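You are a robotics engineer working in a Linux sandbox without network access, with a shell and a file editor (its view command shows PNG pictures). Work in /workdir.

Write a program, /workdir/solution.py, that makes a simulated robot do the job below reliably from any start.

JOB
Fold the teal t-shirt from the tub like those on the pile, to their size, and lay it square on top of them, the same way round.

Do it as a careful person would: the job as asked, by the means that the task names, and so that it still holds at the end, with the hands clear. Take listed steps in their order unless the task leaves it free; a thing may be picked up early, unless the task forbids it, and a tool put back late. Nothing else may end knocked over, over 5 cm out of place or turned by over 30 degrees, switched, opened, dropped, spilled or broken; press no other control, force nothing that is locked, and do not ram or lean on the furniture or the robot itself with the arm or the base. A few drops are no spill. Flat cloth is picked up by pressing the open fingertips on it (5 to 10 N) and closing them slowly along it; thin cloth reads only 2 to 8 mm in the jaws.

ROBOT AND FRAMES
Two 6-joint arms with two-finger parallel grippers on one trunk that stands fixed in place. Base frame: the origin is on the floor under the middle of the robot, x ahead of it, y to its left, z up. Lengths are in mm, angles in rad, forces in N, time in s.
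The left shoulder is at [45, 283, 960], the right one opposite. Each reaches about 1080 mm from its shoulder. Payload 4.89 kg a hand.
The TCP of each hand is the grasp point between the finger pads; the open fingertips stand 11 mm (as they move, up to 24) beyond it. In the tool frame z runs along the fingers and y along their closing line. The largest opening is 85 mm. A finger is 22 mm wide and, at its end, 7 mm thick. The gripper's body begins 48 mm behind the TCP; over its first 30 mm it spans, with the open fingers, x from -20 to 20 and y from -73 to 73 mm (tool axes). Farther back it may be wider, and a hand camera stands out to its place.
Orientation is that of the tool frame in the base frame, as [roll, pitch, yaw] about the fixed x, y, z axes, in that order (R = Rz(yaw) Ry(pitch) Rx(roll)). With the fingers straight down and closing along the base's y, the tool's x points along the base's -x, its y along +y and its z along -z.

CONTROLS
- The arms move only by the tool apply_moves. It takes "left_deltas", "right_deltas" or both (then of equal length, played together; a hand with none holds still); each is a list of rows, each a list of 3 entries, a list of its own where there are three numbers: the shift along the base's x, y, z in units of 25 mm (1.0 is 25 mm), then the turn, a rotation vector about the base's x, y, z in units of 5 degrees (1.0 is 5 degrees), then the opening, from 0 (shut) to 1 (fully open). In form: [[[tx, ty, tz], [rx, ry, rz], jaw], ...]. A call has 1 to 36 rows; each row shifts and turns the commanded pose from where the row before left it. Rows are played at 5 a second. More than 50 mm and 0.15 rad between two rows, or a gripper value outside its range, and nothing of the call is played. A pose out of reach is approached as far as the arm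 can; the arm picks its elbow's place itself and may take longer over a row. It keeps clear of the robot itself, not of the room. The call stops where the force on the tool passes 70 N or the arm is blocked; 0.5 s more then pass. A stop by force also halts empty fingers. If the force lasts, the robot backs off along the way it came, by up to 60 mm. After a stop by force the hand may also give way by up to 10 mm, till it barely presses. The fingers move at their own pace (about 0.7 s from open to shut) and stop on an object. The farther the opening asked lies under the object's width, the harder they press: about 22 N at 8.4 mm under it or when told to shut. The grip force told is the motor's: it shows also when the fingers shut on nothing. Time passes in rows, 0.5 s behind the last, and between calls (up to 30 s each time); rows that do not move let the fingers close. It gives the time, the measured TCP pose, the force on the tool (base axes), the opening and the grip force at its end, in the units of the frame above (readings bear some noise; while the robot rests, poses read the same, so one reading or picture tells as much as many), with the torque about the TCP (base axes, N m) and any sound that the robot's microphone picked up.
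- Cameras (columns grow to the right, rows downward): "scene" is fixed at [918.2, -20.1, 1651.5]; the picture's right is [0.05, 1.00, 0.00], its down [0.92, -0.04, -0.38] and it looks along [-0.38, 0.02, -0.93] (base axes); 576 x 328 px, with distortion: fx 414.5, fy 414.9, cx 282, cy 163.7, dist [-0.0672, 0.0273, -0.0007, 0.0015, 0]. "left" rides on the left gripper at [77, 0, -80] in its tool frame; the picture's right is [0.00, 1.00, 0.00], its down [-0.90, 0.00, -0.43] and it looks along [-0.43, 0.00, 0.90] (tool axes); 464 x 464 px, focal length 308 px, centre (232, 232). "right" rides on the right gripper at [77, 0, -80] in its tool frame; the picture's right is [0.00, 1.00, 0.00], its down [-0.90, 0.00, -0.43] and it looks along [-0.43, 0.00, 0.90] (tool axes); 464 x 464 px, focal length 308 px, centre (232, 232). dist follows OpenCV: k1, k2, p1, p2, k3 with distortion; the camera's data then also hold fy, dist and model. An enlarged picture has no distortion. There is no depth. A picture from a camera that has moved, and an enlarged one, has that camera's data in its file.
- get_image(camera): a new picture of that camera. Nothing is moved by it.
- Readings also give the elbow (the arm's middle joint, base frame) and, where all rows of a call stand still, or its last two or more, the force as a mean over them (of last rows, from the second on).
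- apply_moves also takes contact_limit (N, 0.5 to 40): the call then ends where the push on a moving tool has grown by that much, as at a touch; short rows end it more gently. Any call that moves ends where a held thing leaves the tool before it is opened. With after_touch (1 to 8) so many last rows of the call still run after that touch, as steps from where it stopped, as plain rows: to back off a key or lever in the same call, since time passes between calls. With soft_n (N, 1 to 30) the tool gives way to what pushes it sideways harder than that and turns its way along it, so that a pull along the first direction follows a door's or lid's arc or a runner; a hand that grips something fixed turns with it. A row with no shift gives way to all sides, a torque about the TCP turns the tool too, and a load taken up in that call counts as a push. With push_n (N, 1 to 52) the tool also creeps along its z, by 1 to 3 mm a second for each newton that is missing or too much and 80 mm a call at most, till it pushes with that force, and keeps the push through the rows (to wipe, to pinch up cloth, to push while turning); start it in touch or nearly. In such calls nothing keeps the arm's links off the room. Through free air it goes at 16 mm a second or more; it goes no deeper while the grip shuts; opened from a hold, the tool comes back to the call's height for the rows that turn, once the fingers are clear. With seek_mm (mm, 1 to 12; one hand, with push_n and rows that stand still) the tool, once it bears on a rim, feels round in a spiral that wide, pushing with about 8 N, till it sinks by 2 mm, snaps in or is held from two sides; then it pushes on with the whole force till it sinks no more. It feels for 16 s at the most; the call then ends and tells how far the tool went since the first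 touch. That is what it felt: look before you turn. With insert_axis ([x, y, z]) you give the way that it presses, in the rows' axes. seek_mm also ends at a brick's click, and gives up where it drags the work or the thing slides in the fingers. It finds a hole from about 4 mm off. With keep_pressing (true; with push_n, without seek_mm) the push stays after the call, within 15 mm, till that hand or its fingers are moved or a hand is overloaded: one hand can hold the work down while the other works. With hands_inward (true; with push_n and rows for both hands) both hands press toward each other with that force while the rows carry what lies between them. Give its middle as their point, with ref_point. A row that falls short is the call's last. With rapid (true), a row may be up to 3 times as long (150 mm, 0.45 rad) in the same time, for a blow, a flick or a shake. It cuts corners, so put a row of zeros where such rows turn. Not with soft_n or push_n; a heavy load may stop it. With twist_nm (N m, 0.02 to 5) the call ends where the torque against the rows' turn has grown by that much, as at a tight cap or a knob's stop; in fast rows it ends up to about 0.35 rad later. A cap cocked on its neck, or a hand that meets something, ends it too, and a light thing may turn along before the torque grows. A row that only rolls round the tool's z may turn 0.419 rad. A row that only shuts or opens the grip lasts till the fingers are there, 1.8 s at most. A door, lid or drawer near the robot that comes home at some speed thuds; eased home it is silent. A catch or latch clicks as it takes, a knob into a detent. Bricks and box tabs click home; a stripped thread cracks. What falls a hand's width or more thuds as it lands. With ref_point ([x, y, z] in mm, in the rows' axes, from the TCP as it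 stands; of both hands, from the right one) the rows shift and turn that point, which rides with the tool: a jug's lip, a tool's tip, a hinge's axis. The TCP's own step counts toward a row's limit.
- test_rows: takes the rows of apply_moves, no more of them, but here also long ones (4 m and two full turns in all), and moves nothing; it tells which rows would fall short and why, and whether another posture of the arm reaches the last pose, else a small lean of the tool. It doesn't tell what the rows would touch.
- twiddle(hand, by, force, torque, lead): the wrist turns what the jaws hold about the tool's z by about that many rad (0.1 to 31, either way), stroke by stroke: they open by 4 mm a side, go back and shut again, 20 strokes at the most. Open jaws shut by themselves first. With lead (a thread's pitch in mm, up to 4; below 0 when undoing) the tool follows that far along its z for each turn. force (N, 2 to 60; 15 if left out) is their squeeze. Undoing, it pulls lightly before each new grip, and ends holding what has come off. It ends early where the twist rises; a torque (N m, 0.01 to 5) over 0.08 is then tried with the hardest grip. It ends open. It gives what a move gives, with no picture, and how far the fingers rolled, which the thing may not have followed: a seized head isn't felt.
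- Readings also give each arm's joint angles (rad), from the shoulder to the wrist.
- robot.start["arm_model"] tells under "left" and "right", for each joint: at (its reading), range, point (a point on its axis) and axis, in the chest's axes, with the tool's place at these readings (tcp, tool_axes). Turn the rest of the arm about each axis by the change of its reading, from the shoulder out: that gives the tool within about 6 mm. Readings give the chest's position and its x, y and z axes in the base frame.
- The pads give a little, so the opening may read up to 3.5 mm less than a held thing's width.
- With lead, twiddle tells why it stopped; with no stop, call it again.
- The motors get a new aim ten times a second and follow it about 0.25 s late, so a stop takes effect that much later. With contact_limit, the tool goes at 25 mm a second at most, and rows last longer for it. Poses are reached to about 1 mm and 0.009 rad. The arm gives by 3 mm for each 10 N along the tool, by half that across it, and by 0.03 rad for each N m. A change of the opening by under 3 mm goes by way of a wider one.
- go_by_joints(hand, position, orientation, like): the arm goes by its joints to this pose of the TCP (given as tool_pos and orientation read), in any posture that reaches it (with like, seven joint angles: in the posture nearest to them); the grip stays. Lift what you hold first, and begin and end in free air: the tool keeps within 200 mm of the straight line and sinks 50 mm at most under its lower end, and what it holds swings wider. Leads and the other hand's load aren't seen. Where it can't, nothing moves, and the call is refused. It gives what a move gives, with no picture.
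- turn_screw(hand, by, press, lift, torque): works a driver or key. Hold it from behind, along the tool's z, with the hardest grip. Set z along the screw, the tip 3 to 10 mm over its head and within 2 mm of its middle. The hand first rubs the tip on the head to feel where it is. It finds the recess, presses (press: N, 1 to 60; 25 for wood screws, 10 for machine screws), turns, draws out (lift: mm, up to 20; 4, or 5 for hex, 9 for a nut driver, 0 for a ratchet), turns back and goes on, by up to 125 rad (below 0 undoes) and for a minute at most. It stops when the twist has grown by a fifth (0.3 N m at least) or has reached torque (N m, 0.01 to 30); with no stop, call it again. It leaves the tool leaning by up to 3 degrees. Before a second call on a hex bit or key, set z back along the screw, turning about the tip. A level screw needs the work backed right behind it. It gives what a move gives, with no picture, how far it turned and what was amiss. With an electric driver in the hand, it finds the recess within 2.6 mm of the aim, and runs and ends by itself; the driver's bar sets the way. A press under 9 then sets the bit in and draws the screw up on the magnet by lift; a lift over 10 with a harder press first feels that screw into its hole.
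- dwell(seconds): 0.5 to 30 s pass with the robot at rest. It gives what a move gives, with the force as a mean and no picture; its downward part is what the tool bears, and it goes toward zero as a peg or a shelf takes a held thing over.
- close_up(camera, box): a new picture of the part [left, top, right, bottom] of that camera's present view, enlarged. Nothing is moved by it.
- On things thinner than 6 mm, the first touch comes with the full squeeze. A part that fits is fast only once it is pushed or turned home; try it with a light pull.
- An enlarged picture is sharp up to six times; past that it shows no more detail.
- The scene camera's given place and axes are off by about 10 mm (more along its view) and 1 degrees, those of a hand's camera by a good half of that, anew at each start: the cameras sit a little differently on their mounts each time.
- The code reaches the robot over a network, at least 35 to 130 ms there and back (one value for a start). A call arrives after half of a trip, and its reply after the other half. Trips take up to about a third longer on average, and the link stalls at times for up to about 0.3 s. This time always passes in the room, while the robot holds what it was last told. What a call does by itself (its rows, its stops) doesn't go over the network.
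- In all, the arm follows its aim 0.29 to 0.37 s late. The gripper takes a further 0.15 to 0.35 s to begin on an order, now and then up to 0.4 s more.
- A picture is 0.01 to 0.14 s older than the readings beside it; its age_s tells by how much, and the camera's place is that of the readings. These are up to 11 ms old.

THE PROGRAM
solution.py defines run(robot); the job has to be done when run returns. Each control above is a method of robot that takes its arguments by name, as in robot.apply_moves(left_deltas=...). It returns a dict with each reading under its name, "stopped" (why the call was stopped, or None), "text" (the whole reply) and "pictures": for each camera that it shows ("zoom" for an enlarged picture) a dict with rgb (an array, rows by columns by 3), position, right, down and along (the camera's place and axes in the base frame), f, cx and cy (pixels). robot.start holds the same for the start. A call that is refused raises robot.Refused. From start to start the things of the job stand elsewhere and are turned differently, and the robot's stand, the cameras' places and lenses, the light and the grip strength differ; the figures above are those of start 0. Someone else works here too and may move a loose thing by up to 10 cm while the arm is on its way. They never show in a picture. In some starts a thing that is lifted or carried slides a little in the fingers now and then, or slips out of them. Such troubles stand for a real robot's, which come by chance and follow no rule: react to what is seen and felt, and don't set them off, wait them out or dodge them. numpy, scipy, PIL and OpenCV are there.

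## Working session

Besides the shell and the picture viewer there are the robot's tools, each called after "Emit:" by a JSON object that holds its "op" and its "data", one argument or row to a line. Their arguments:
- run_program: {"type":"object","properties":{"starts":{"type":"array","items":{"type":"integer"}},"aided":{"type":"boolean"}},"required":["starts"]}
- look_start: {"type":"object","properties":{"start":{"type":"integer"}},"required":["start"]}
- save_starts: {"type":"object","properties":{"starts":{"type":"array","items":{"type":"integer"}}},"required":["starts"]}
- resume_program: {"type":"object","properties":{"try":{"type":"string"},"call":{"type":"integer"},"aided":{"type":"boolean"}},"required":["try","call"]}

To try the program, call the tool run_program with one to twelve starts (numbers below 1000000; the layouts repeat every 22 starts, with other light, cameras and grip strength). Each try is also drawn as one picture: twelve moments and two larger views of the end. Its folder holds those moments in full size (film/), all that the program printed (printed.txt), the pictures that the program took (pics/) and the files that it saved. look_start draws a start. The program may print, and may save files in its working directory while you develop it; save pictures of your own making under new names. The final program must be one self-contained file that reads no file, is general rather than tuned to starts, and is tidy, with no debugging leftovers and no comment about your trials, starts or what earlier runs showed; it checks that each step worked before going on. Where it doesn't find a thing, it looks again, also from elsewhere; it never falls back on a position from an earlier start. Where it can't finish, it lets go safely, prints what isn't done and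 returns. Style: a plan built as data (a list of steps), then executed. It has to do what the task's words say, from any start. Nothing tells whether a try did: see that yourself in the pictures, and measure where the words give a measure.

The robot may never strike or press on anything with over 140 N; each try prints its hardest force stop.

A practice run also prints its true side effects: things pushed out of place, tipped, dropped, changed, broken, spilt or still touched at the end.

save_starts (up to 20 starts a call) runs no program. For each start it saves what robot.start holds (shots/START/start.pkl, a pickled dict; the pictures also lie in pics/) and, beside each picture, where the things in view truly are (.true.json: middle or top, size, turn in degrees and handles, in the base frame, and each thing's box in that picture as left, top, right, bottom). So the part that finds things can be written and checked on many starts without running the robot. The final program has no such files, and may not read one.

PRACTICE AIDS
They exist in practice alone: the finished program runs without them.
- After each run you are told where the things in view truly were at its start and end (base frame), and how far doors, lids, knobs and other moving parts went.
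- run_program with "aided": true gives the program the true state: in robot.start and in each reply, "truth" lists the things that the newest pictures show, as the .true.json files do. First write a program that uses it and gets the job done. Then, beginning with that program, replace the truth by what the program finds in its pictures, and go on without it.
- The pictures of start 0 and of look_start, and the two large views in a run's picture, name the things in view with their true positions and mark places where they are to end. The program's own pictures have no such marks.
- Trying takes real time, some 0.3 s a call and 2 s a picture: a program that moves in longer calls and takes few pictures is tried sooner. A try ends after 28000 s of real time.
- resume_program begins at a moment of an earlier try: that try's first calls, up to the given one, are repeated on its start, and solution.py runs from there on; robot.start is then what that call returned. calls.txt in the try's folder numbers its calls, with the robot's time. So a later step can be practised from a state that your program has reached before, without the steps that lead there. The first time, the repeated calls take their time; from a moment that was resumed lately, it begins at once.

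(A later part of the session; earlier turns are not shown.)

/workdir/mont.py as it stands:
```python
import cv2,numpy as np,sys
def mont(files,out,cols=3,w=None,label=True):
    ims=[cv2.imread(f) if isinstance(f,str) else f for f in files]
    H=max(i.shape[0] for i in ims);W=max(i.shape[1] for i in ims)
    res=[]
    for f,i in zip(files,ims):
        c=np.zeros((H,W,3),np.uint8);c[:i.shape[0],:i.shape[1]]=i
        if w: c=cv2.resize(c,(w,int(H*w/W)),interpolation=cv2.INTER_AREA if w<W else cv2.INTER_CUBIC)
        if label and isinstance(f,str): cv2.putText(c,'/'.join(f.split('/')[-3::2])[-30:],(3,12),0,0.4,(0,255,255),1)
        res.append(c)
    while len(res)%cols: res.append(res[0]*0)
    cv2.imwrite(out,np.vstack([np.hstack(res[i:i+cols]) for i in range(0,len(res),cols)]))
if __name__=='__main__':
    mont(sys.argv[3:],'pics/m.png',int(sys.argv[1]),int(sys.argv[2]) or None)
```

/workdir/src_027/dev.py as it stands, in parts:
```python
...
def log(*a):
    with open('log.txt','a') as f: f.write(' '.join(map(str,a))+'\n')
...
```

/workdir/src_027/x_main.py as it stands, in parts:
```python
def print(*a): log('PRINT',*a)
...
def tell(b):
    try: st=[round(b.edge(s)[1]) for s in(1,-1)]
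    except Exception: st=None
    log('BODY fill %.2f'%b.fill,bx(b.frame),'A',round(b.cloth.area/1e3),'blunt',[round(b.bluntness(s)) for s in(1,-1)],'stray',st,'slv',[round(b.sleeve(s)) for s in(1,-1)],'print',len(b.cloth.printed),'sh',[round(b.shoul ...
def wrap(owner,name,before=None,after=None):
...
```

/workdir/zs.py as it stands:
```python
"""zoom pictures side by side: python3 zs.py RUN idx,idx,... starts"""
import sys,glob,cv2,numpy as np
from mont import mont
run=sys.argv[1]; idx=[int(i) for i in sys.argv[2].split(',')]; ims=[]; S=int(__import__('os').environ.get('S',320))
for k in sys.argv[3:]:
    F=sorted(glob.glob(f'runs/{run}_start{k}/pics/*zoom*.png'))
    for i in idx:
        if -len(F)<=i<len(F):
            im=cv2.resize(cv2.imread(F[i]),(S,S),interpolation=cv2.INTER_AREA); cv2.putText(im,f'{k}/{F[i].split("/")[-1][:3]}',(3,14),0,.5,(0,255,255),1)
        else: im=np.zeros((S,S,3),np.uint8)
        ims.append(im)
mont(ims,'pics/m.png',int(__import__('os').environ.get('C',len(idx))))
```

View /workdir/pics/m.png

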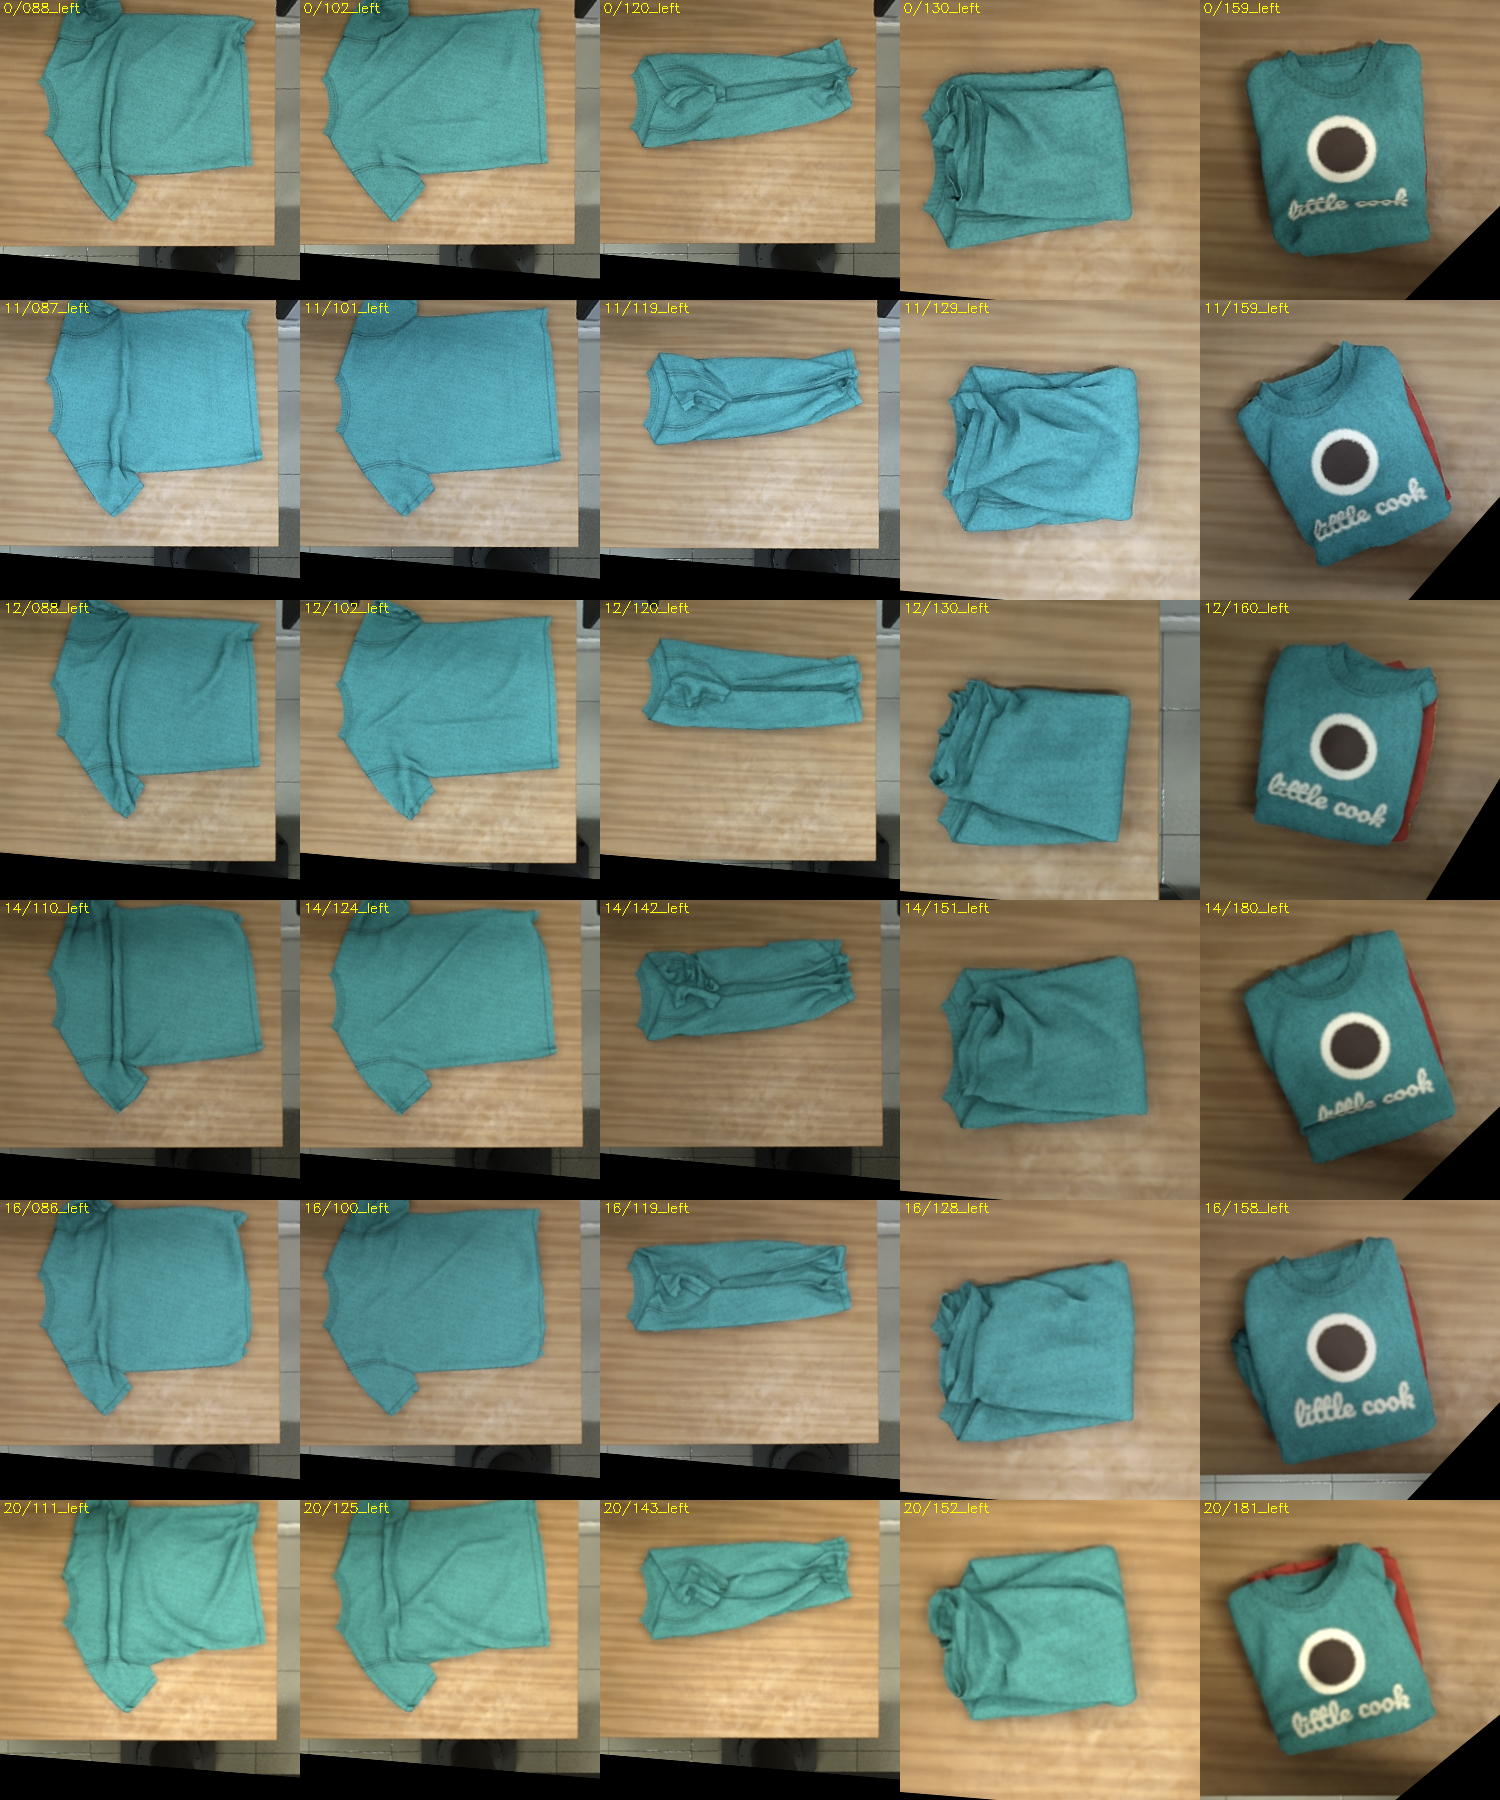

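```bash
cd /workdir; for k in 0 5 9 11 12 14 16 20 21; do echo "== $k"; grep -E '^(FLAT|PROFILE)' runs/027_start$k/log.txt | cut -c1-120; done; echo; for r in 021 022 023 024 025 026 027; do for d in runs/${r}_start*; do [ -f $d/log.txt ] && grep -q '^STAGE side .* False True$' $d/log.txt && { echo "== $d"; grep -E '^(STAGE (side|fold the far|smooth)|BODY|PRINT)' $d/log.txt | awk '/STAGE fold the far/{print; exit} {print}' | cut -c1-130 | grep -v 'STAGE side' | sed 's/BODY fill//' ; }; done; done | head -90
```

```text
== 0
FLAT 15:-168/169 60:-169/167 120:-169/167 180:-172/168 240:-176/165 300:-239/215 360:-237/260 410:-171/192
PROFILE -1 15:-69/168 60:-66/167 120:-66/169 180:-75/169 240:-88/166 300:-97/212 360:-105/255 410:-111/190
FLAT 15:-71/166 60:-68/165 120:-68/166 180:-78/166 240:-90/164 300:-99/209 360:-107/253 410:-113/188
PROFILE 1 15:-94/59 60:-84/71 120:-77/78 180:-84/82 240:-92/85 300:-99/85 360:-107/86 410:-108/89
== 5
FLAT 15:-171/168 60:-171/165 120:-166/160 180:-167/152 240:-166/148 300:-197/254 360:-234/213 410:-148/152
PROFILE -1 15:-45/171 60:-59/169 120:-82/164 180:-89/156 240:-94/150 300:-97/251 360:-114/209 410:-110/138
FLAT 15:-45/172 60:-59/170 120:-82/165 180:-89/156 240:-94/151 300:-97/252 360:-114/209 410:-110/139
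PROFILE 1 15:-77/48 60:-81/59 120:-96/67 180:-97/75 240:-98/81 300:-100/88 360:-118/87 410:-104/82
== 9
FLAT 15:-160/159 60:-169/163 120:-176/166 180:-180/169 240:-179/171 300:-189/227 360:-226/262 410:-186/183
PROFILE -1 15:-25/161 60:-39/164 120:-56/166 180:-70/167 240:-79/167 300:-89/219 360:-100/254 410:-106/177
FLAT 15:-34/152 60:-47/155 120:-65/157 180:-79/158 240:-88/158 300:-98/210 360:-109/245 410:-114/168
PROFILE 1 15:-72/46 60:-75/57 120:-83/63 180:-93/68 240:-100/72 300:-110/68 360:-119/61 410:-126/80
== 11
FLAT 15:-169/171 60:-169/174 120:-173/173 180:-174/171 240:-176/169 300:-238/218 360:-276/257 410:-209/197
PROFILE -1 15:-48/171 60:-51/175 120:-63/175 180:-75/173 240:-85/169 300:-91/212 360:-104/252 410:-117/195
FLAT 15:-52/167 60:-55/171 120:-67/171 180:-79/169 240:-89/164 300:-96/208 360:-108/248 410:-121/191
PROFILE 1 15:-82/44 60:-77/58 120:-75/74 180:-85/80 240:-91/82 300:-96/82 360:-106/78 410:-119/81
== 12
FLAT 15:-166/170 60:-169/170 120:-169/171 180:-168/172 240:-171/171 300:-202/218 360:-233/248 410:-198/187
PROFILE -1 15:-38/166 60:-49/168 120:-64/171 180:-77/174 240:-84/173 300:-93/220 360:-104/252 410:-112/175
FLAT 15:-38/165 60:-49/168 120:-64/171 180:-77/174 240:-84/173 300:-93/220 360:-104/251 410:-112/175
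PROFILE 1 15:-72/75 60:-70/77 120:-78/77 180:-91/76 240:-102/71 300:-117/64 360:-132/57 410:-142/49
== 14
FLAT 15:-158/162 60:-164/164 120:-172/165 180:-171/165 240:-173/165 300:-227/227 360:-255/250 410:-163/193
PROFILE -1 15:-73/162 60:-81/166 120:-93/166 180:-89/167 240:-94/166 300:-97/225 360:-105/254 410:-112/189
FLAT 15:-73/162 60:-82/165 120:-94/166 180:-89/166 240:-95/166 300:-97/224 360:-105/253 410:-112/188
PROFILE 1 15:-89/53 60:-96/69 120:-99/82 180:-91/86 240:-97/86 300:-97/86 360:-103/82 410:-106/84
== 16
FLAT 15:-158/163 60:-161/178 120:-166/178 180:-166/177 240:-168/175 300:-233/226 360:-243/256 410:-153/197
PROFILE -1 15:-33/163 60:-49/178 120:-73/179 180:-86/177 240:-90/175 300:-93/222 360:-99/258 410:-101/191
FLAT 15:-37/160 60:-52/175 120:-77/176 180:-89/174 240:-93/172 300:-96/219 360:-102/255 410:-104/187
PROFILE 1 15:-79/66 60:-82/70 120:-97/72 180:-103/76 240:-105/77 300:-106/75 360:-108/73 410:-108/71
== 20
FLAT 15:-166/167 60:-165/163 120:-163/156 180:-164/159 240:-169/160 300:-244/236 360:-229/250 410:-143/183
PROFILE -1 15:-54/169 60:-56/164 120:-71/156 180:-79/160 240:-86/160 300:-90/234 360:-98/250 410:-103/173
FLAT 15:-62/161 60:-64/156 120:-79/149 180:-87/153 240:-93/153 300:-98/226 360:-105/242 410:-111/165
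PROFILE 1 15:-72/60 60:-72/65 120:-83/67 180:-93/71 240:-99/84 300:-104/85 360:-110/86 410:-113/82
== 21
FLAT 15:-153/154 60:-164/164 120:-170/175 180:-171/181 240:-175/183 300:-185/252 360:-218/272 410:-193/195
PROFILE -1 15:-30/154 60:-48/162 120:-69/173 180:-79/175 240:-87/177 300:-94/238 360:-102/270 410:-110/195
FLAT 15:-33/151 60:-50/160 120:-72/170 180:-82/172 240:-90/175 300:-97/235 360:-105/267 410:-112/192
PROFILE 1 15:-73/39 60:-77/58 120:-88/72 180:-94/78 240:-98/83 300:-101/83 360:-107/83 410:-112/78

== runs/021_start0
 0.82 [554,466] way -87.0 532x321 A 121 blunt [5, 104] stray [3, 12] slv [-54, 54] print 1423
 1.01 [350,222] way -3.0 375x349 A 138 blunt [9, 3] stray [0, 1] slv [92, 91] print 0
 0.97 [577,-29] way 87.0 462x327 A 160 blunt [25, 8] stray [1, 2] slv [117, 82] print 0
STAGE fold the far side in t 179.2
== runs/021_start3
 0.81 [413,170] way -12.0 337x373 A 110 blunt [82, 7] stray [22, 28] slv [74, 105] print 1166
 1.00 [379,132] way -6.0 352x343 A 127 blunt [10, 9] stray [1, 2] slv [93, 91] print 23
 1.00 [606,-119] way 96.0 458x347 A 163 blunt [11, 20] stray [2, 1] slv [86, 63] print 0
STAGE fold the far side in t 174.8
== runs/023_start39
 0.78 [375,212] way -6.0 344x364 A 119 blunt [110, 22] stray [15, 26] slv [64, 121] print 1387
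 1.00 [353,173] way -6.0 362x352 A 136 blunt [9, 2] stray [1, 1] slv [108, 87] print 0
 1.00 [618,-76] way 99.0 438x346 A 156 blunt [9, 21] stray [1, 3] slv [83, 78] print 22
STAGE fold the far side in t 179.8
== runs/024_start44
 0.85 [560,424] way -72.0 510x305 A 99 blunt [29, 53] stray [131, 10] slv [-78, 7] print 1332 sh [214, 428]
 0.99 [348,186] way 3.0 396x346 A 136 blunt [7, 19] stray [1, 2] slv [37, 106] print 0 sh [384, 362]
 1.00 [610,-28] way 96.0 466x341 A 168 blunt [13, 25] stray [1, 3] slv [88, 95] print 0 sh [441, 437]
STAGE fold the far side in t 195.3
== runs/024_start49
 0.82 [568,594] way -84.0 527x316 A 119 blunt [12, 107] stray [4, 12] slv [-73, 55] print 1504 sh [482, 330]
 1.01 [365,368] way -3.0 373x344 A 136 blunt [6, 1] stray [1, 1] slv [105, 101] print 0 sh [368, 359]
 1.00 [614,116] way 96.0 439x343 A 154 blunt [7, 12] stray [1, 1] slv [96, 83] print 0 sh [412, 416]
STAGE fold the far side in t 198.2
== runs/024_start53
 0.79 [588,166] way 36.0 440x325 A 84 blunt [57, 68] stray [32, 58] slv [60, -107] print 1084 sh [342, 189]
 1.00 [668,169] way 90.0 376x344 A 129 blunt [2, 4] stray [2, 2] slv [62, 50] print 1303 sh [372, 360]
 1.00 [699,118] way 96.0 448x332 A 153 blunt [3, 31] stray [1, 2] slv [96, 84] print 2 sh [426, 412]
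STAGE fold the far side in t 187.5
== runs/027_start19
 1.00 [348,27] way -6.0 370x346 A 137 blunt [5, 5] stray [1, 2] slv [108, 75] print 0 sh [363, 368]
 1.01 [598,-217] way 96.0 456x342 A 155 blunt [7, 4] stray [2, 1] slv [94, 64] print 0 sh [439, 390]
 0.99 [594,-233] way 93.0 431x336 A 146 blunt [8, 21] stray [1, 2] slv [102, 63] print 0 sh [413, 379]
 0.99 [570,-246] way 84.0 454x330 A 153 blunt [11, 10] stray [3, 1] slv [83, 44] print 1163 sh [412, 440]
 1.00 [598,-240] way 87.0 457x318 A 144 blunt [2, 16] stray [2, 2] slv [90, 25] print 0 sh [431, 407]
STAGE smooth
 1.00 [625,-201] way 90.0 464x316 A 144 blunt [4, 18] stray [2, 3] slv [92, 22] print 0 sh [446, 412]
 1.00 [603,-241] way 90.0 448x330 A 149 blunt [9, 20] stray [1, 2] slv [92, 4] print 0 sh [422, 422]
 0.96 [618,-213] way 96.0 420x318 A 139 blunt [25, 3] stray [38, 3] slv [100, 60] print 539 sh [393, 395]
 0.92 [646,-220] way 102.0 411x323 A 137 blunt [51, 20] stray [31, 1] slv [104, 80] print 0 sh [388, 382]
 0.85 [652,192] way -111.0 407x354 A 136 blunt [16, 91] stray [21, 12] slv [61, 49] print 368 sh [401, 314]
PRINT Could not lay the shirt flat: the shirt will not lie flat
== runs/027_start3
 1.00 [354,109] way -3.0 363x347 A 131 blunt [5, 5] stray [1, 2] slv [101, 96] print 0 sh [354, 350]
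 1.00 [603,-129] way 96.0 429x347 A 158 blunt [5, 10] stray [1, 2] slv [91, 96] print 0 sh [411, 414]
 1.00 [600,-146] way 96.0 418x337 A 146 blunt [15, 20] stray [1, 1] slv [98, 76] print 0 sh [400, 374]
PRINT Could not lay the shirt flat: the right hand lost the cloth
== runs/027_start7
 0.77 [626,251] way 69.0 507x308 A 93 blunt [59, 26] stray [4, 107] slv [-1, -133] print 1317 sh [403, 161]
 1.01 [466,544] way -15.0 428x342 A 145 blunt [7, 4] stray [1, 1] slv [74, 52] print 0 sh [384, 421]
 1.00 [692,233] way 93.0 382x346 A 136 blunt [8, 6] stray [1, 1] slv [90, 50] print 0 sh [382, 366]
 0.98 [691,217] way 90.0 372x316 A 126 blunt [27, 3] stray [4, 2] slv [116, 54] print 0 sh [372, 366]
 0.99 [675,206] way 87.0 450x328 A 151 blunt [9, 20] stray [3, 2] slv [99, 50] print 885 sh [423, 425]
 0.99 [704,221] way 90.0 420x337 A 146 blunt [17, 10] stray [45, 1] slv [113, 26] print 7 sh [398, 406]
 1.00 [664,220] way 81.0 440x327 A 155 blunt [5, 4] stray [9, 2] slv [149, 27] print 0 sh [418, 420]
 0.98 [681,200] way 87.0 446x314 A 148 blunt [26, 5] stray [41, 2] slv [133, 32] print 776 sh [413, 421]
 0.88 [724,233] way 99.0 413x333 A 135 blunt [67, 14] stray [34, 2] slv [96, 69] print 2 sh [380, 394]
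PRINT Could not lay the shirt flat: the shirt will not lie flat
```

```bash
cd /workdir; cat > t_seq.py <<'E'
import glob,re
n=0;first=0
for d in sorted(glob.glob('runs/02[0-7]_start*')):
    try: L=open(d+'/log.txt').read().split('\n')
    except: continue
    seq=[];prev=''
    for l in L:
        if l.startswith('STAGE fold the far'): seq.append('FOLD'); break
        if l.startswith('PRINT'): seq.append('FAIL'); break
        if l.startswith('STAGE smooth'): prev='s'
        if l.startswith('BODY'):
            m=re.match(r'BODY fill ([\d.]+) \[.*?\] way ([-\d.]+) (\d+)x(\d+) A (\d+) blunt \[(\d+), (\d+)\] stray (\[.*?\]|None) slv \[(-?\d+), (-?\d+)\] print (\d+)(.*)',l)
            f,w,ln,wd,A,b1,b2,st,s1,s2,pr,sh=m.groups()
            pos=float(f)>.9 and 60<float(w)<120 and int(pr)<700
            seq.append((f"{prev}[{ln}x{wd} b{b1},{b2} s{s1},{s2}{sh}]" if pos else ('U' if int(pr)>700 else 'D')+('' if float(f)>.96 else '?')+ln)); prev=''
        if l.startswith('STAGE side'): prev=''
    if not seq: continue
    k=sum(s.startswith('[') for s in seq); n+=1; first+=k==1
    if k!=1: print(d[5:],*seq)
print(n,first)
E
python3 t_seq.py | cut -c1-330
```

```text
021_start21 D?385 FAIL
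021_start8 D370 [468x331 b48,19 s98,91] [455x350 b46,20 s105,73] FOLD
023_start28 D?360 [374x343 b4,1 s-27,-62] D339 [465x341 b23,10 s91,59] FOLD
024_start34 D?414 U?454 [444x328 b36,20 s116,44 sh [436, 414]] [461x329 b14,7 s129,42 sh [453, 431]] [455x329 b13,28 s104,80 sh [429, 427]] FOLD
024_start41 D354 [411x345 b8,21 s95,64 sh [409, 369]] [420x330 b11,20 s105,68 sh [411, 354]] [397x334 b18,24 s94,73 sh [387, 353]] [395x329 b31,23 s113,57 sh [391, 357]] [423x321 b22,18 s125,58 sh [414, 370]] FAIL
024_start51 D?381 U390 U376 U414 [420x332 b3,8 s118,34 sh [408, 398]] [468x348 b4,4 s98,76 sh [448, 430]] FOLD
025_start3 D?371 U420 [420x308 b25,17 s126,57 sh [407, 395]] [435x315 b17,30 s114,62 sh [410, 398]] s[448x312 b4,16 s118,54 sh [432, 412]] FOLD
026_start16 D364 [458x342 b5,44 s81,70 sh [428, 428]] [449x328 b34,11 s111,78 sh [426, 424]] s[456x324 b34,9 s111,82 sh [435, 432]] FOLD
027_start19 D370 [456x342 b7,4 s94,64 sh [439, 390]] [431x336 b8,21 s102,63 sh [413, 379]] U454 [457x318 b2,16 s90,25 sh [431, 407]] s[464x316 b4,18 s92,22 sh [446, 412]] [448x330 b9,20 s92,4 sh [422, 422]] [420x318 b25,3 s100,60 sh [393, 395]] [411x323 b51,20 s104,80 sh [388, 382]] D?407 FAIL
027_start20 D?362 U377 [390x315 b6,20 s117,65 sh [377, 369]] [440x318 b6,13 s117,77 sh [423, 407]] s[469x326 b4,9 s114,80 sh [455, 431]] FOLD
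027_start3 D363 [429x347 b5,10 s91,96 sh [411, 414]] [418x337 b15,20 s98,76 sh [400, 374]] FAIL
027_start7 U?507 D428 [382x346 b8,6 s90,50 sh [382, 366]] [372x316 b27,3 s116,54 sh [372, 366]] U450 [420x337 b17,10 s113,26 sh [398, 406]] [440x327 b5,4 s149,27 sh [418, 420]] U446 D?413 FAIL
72 60
```

```bash
cd /workdir; S=420 C=3 python3 zs.py 027 1 0 5 9 11 12 14 16 20 21
```

```text
(no output)
```

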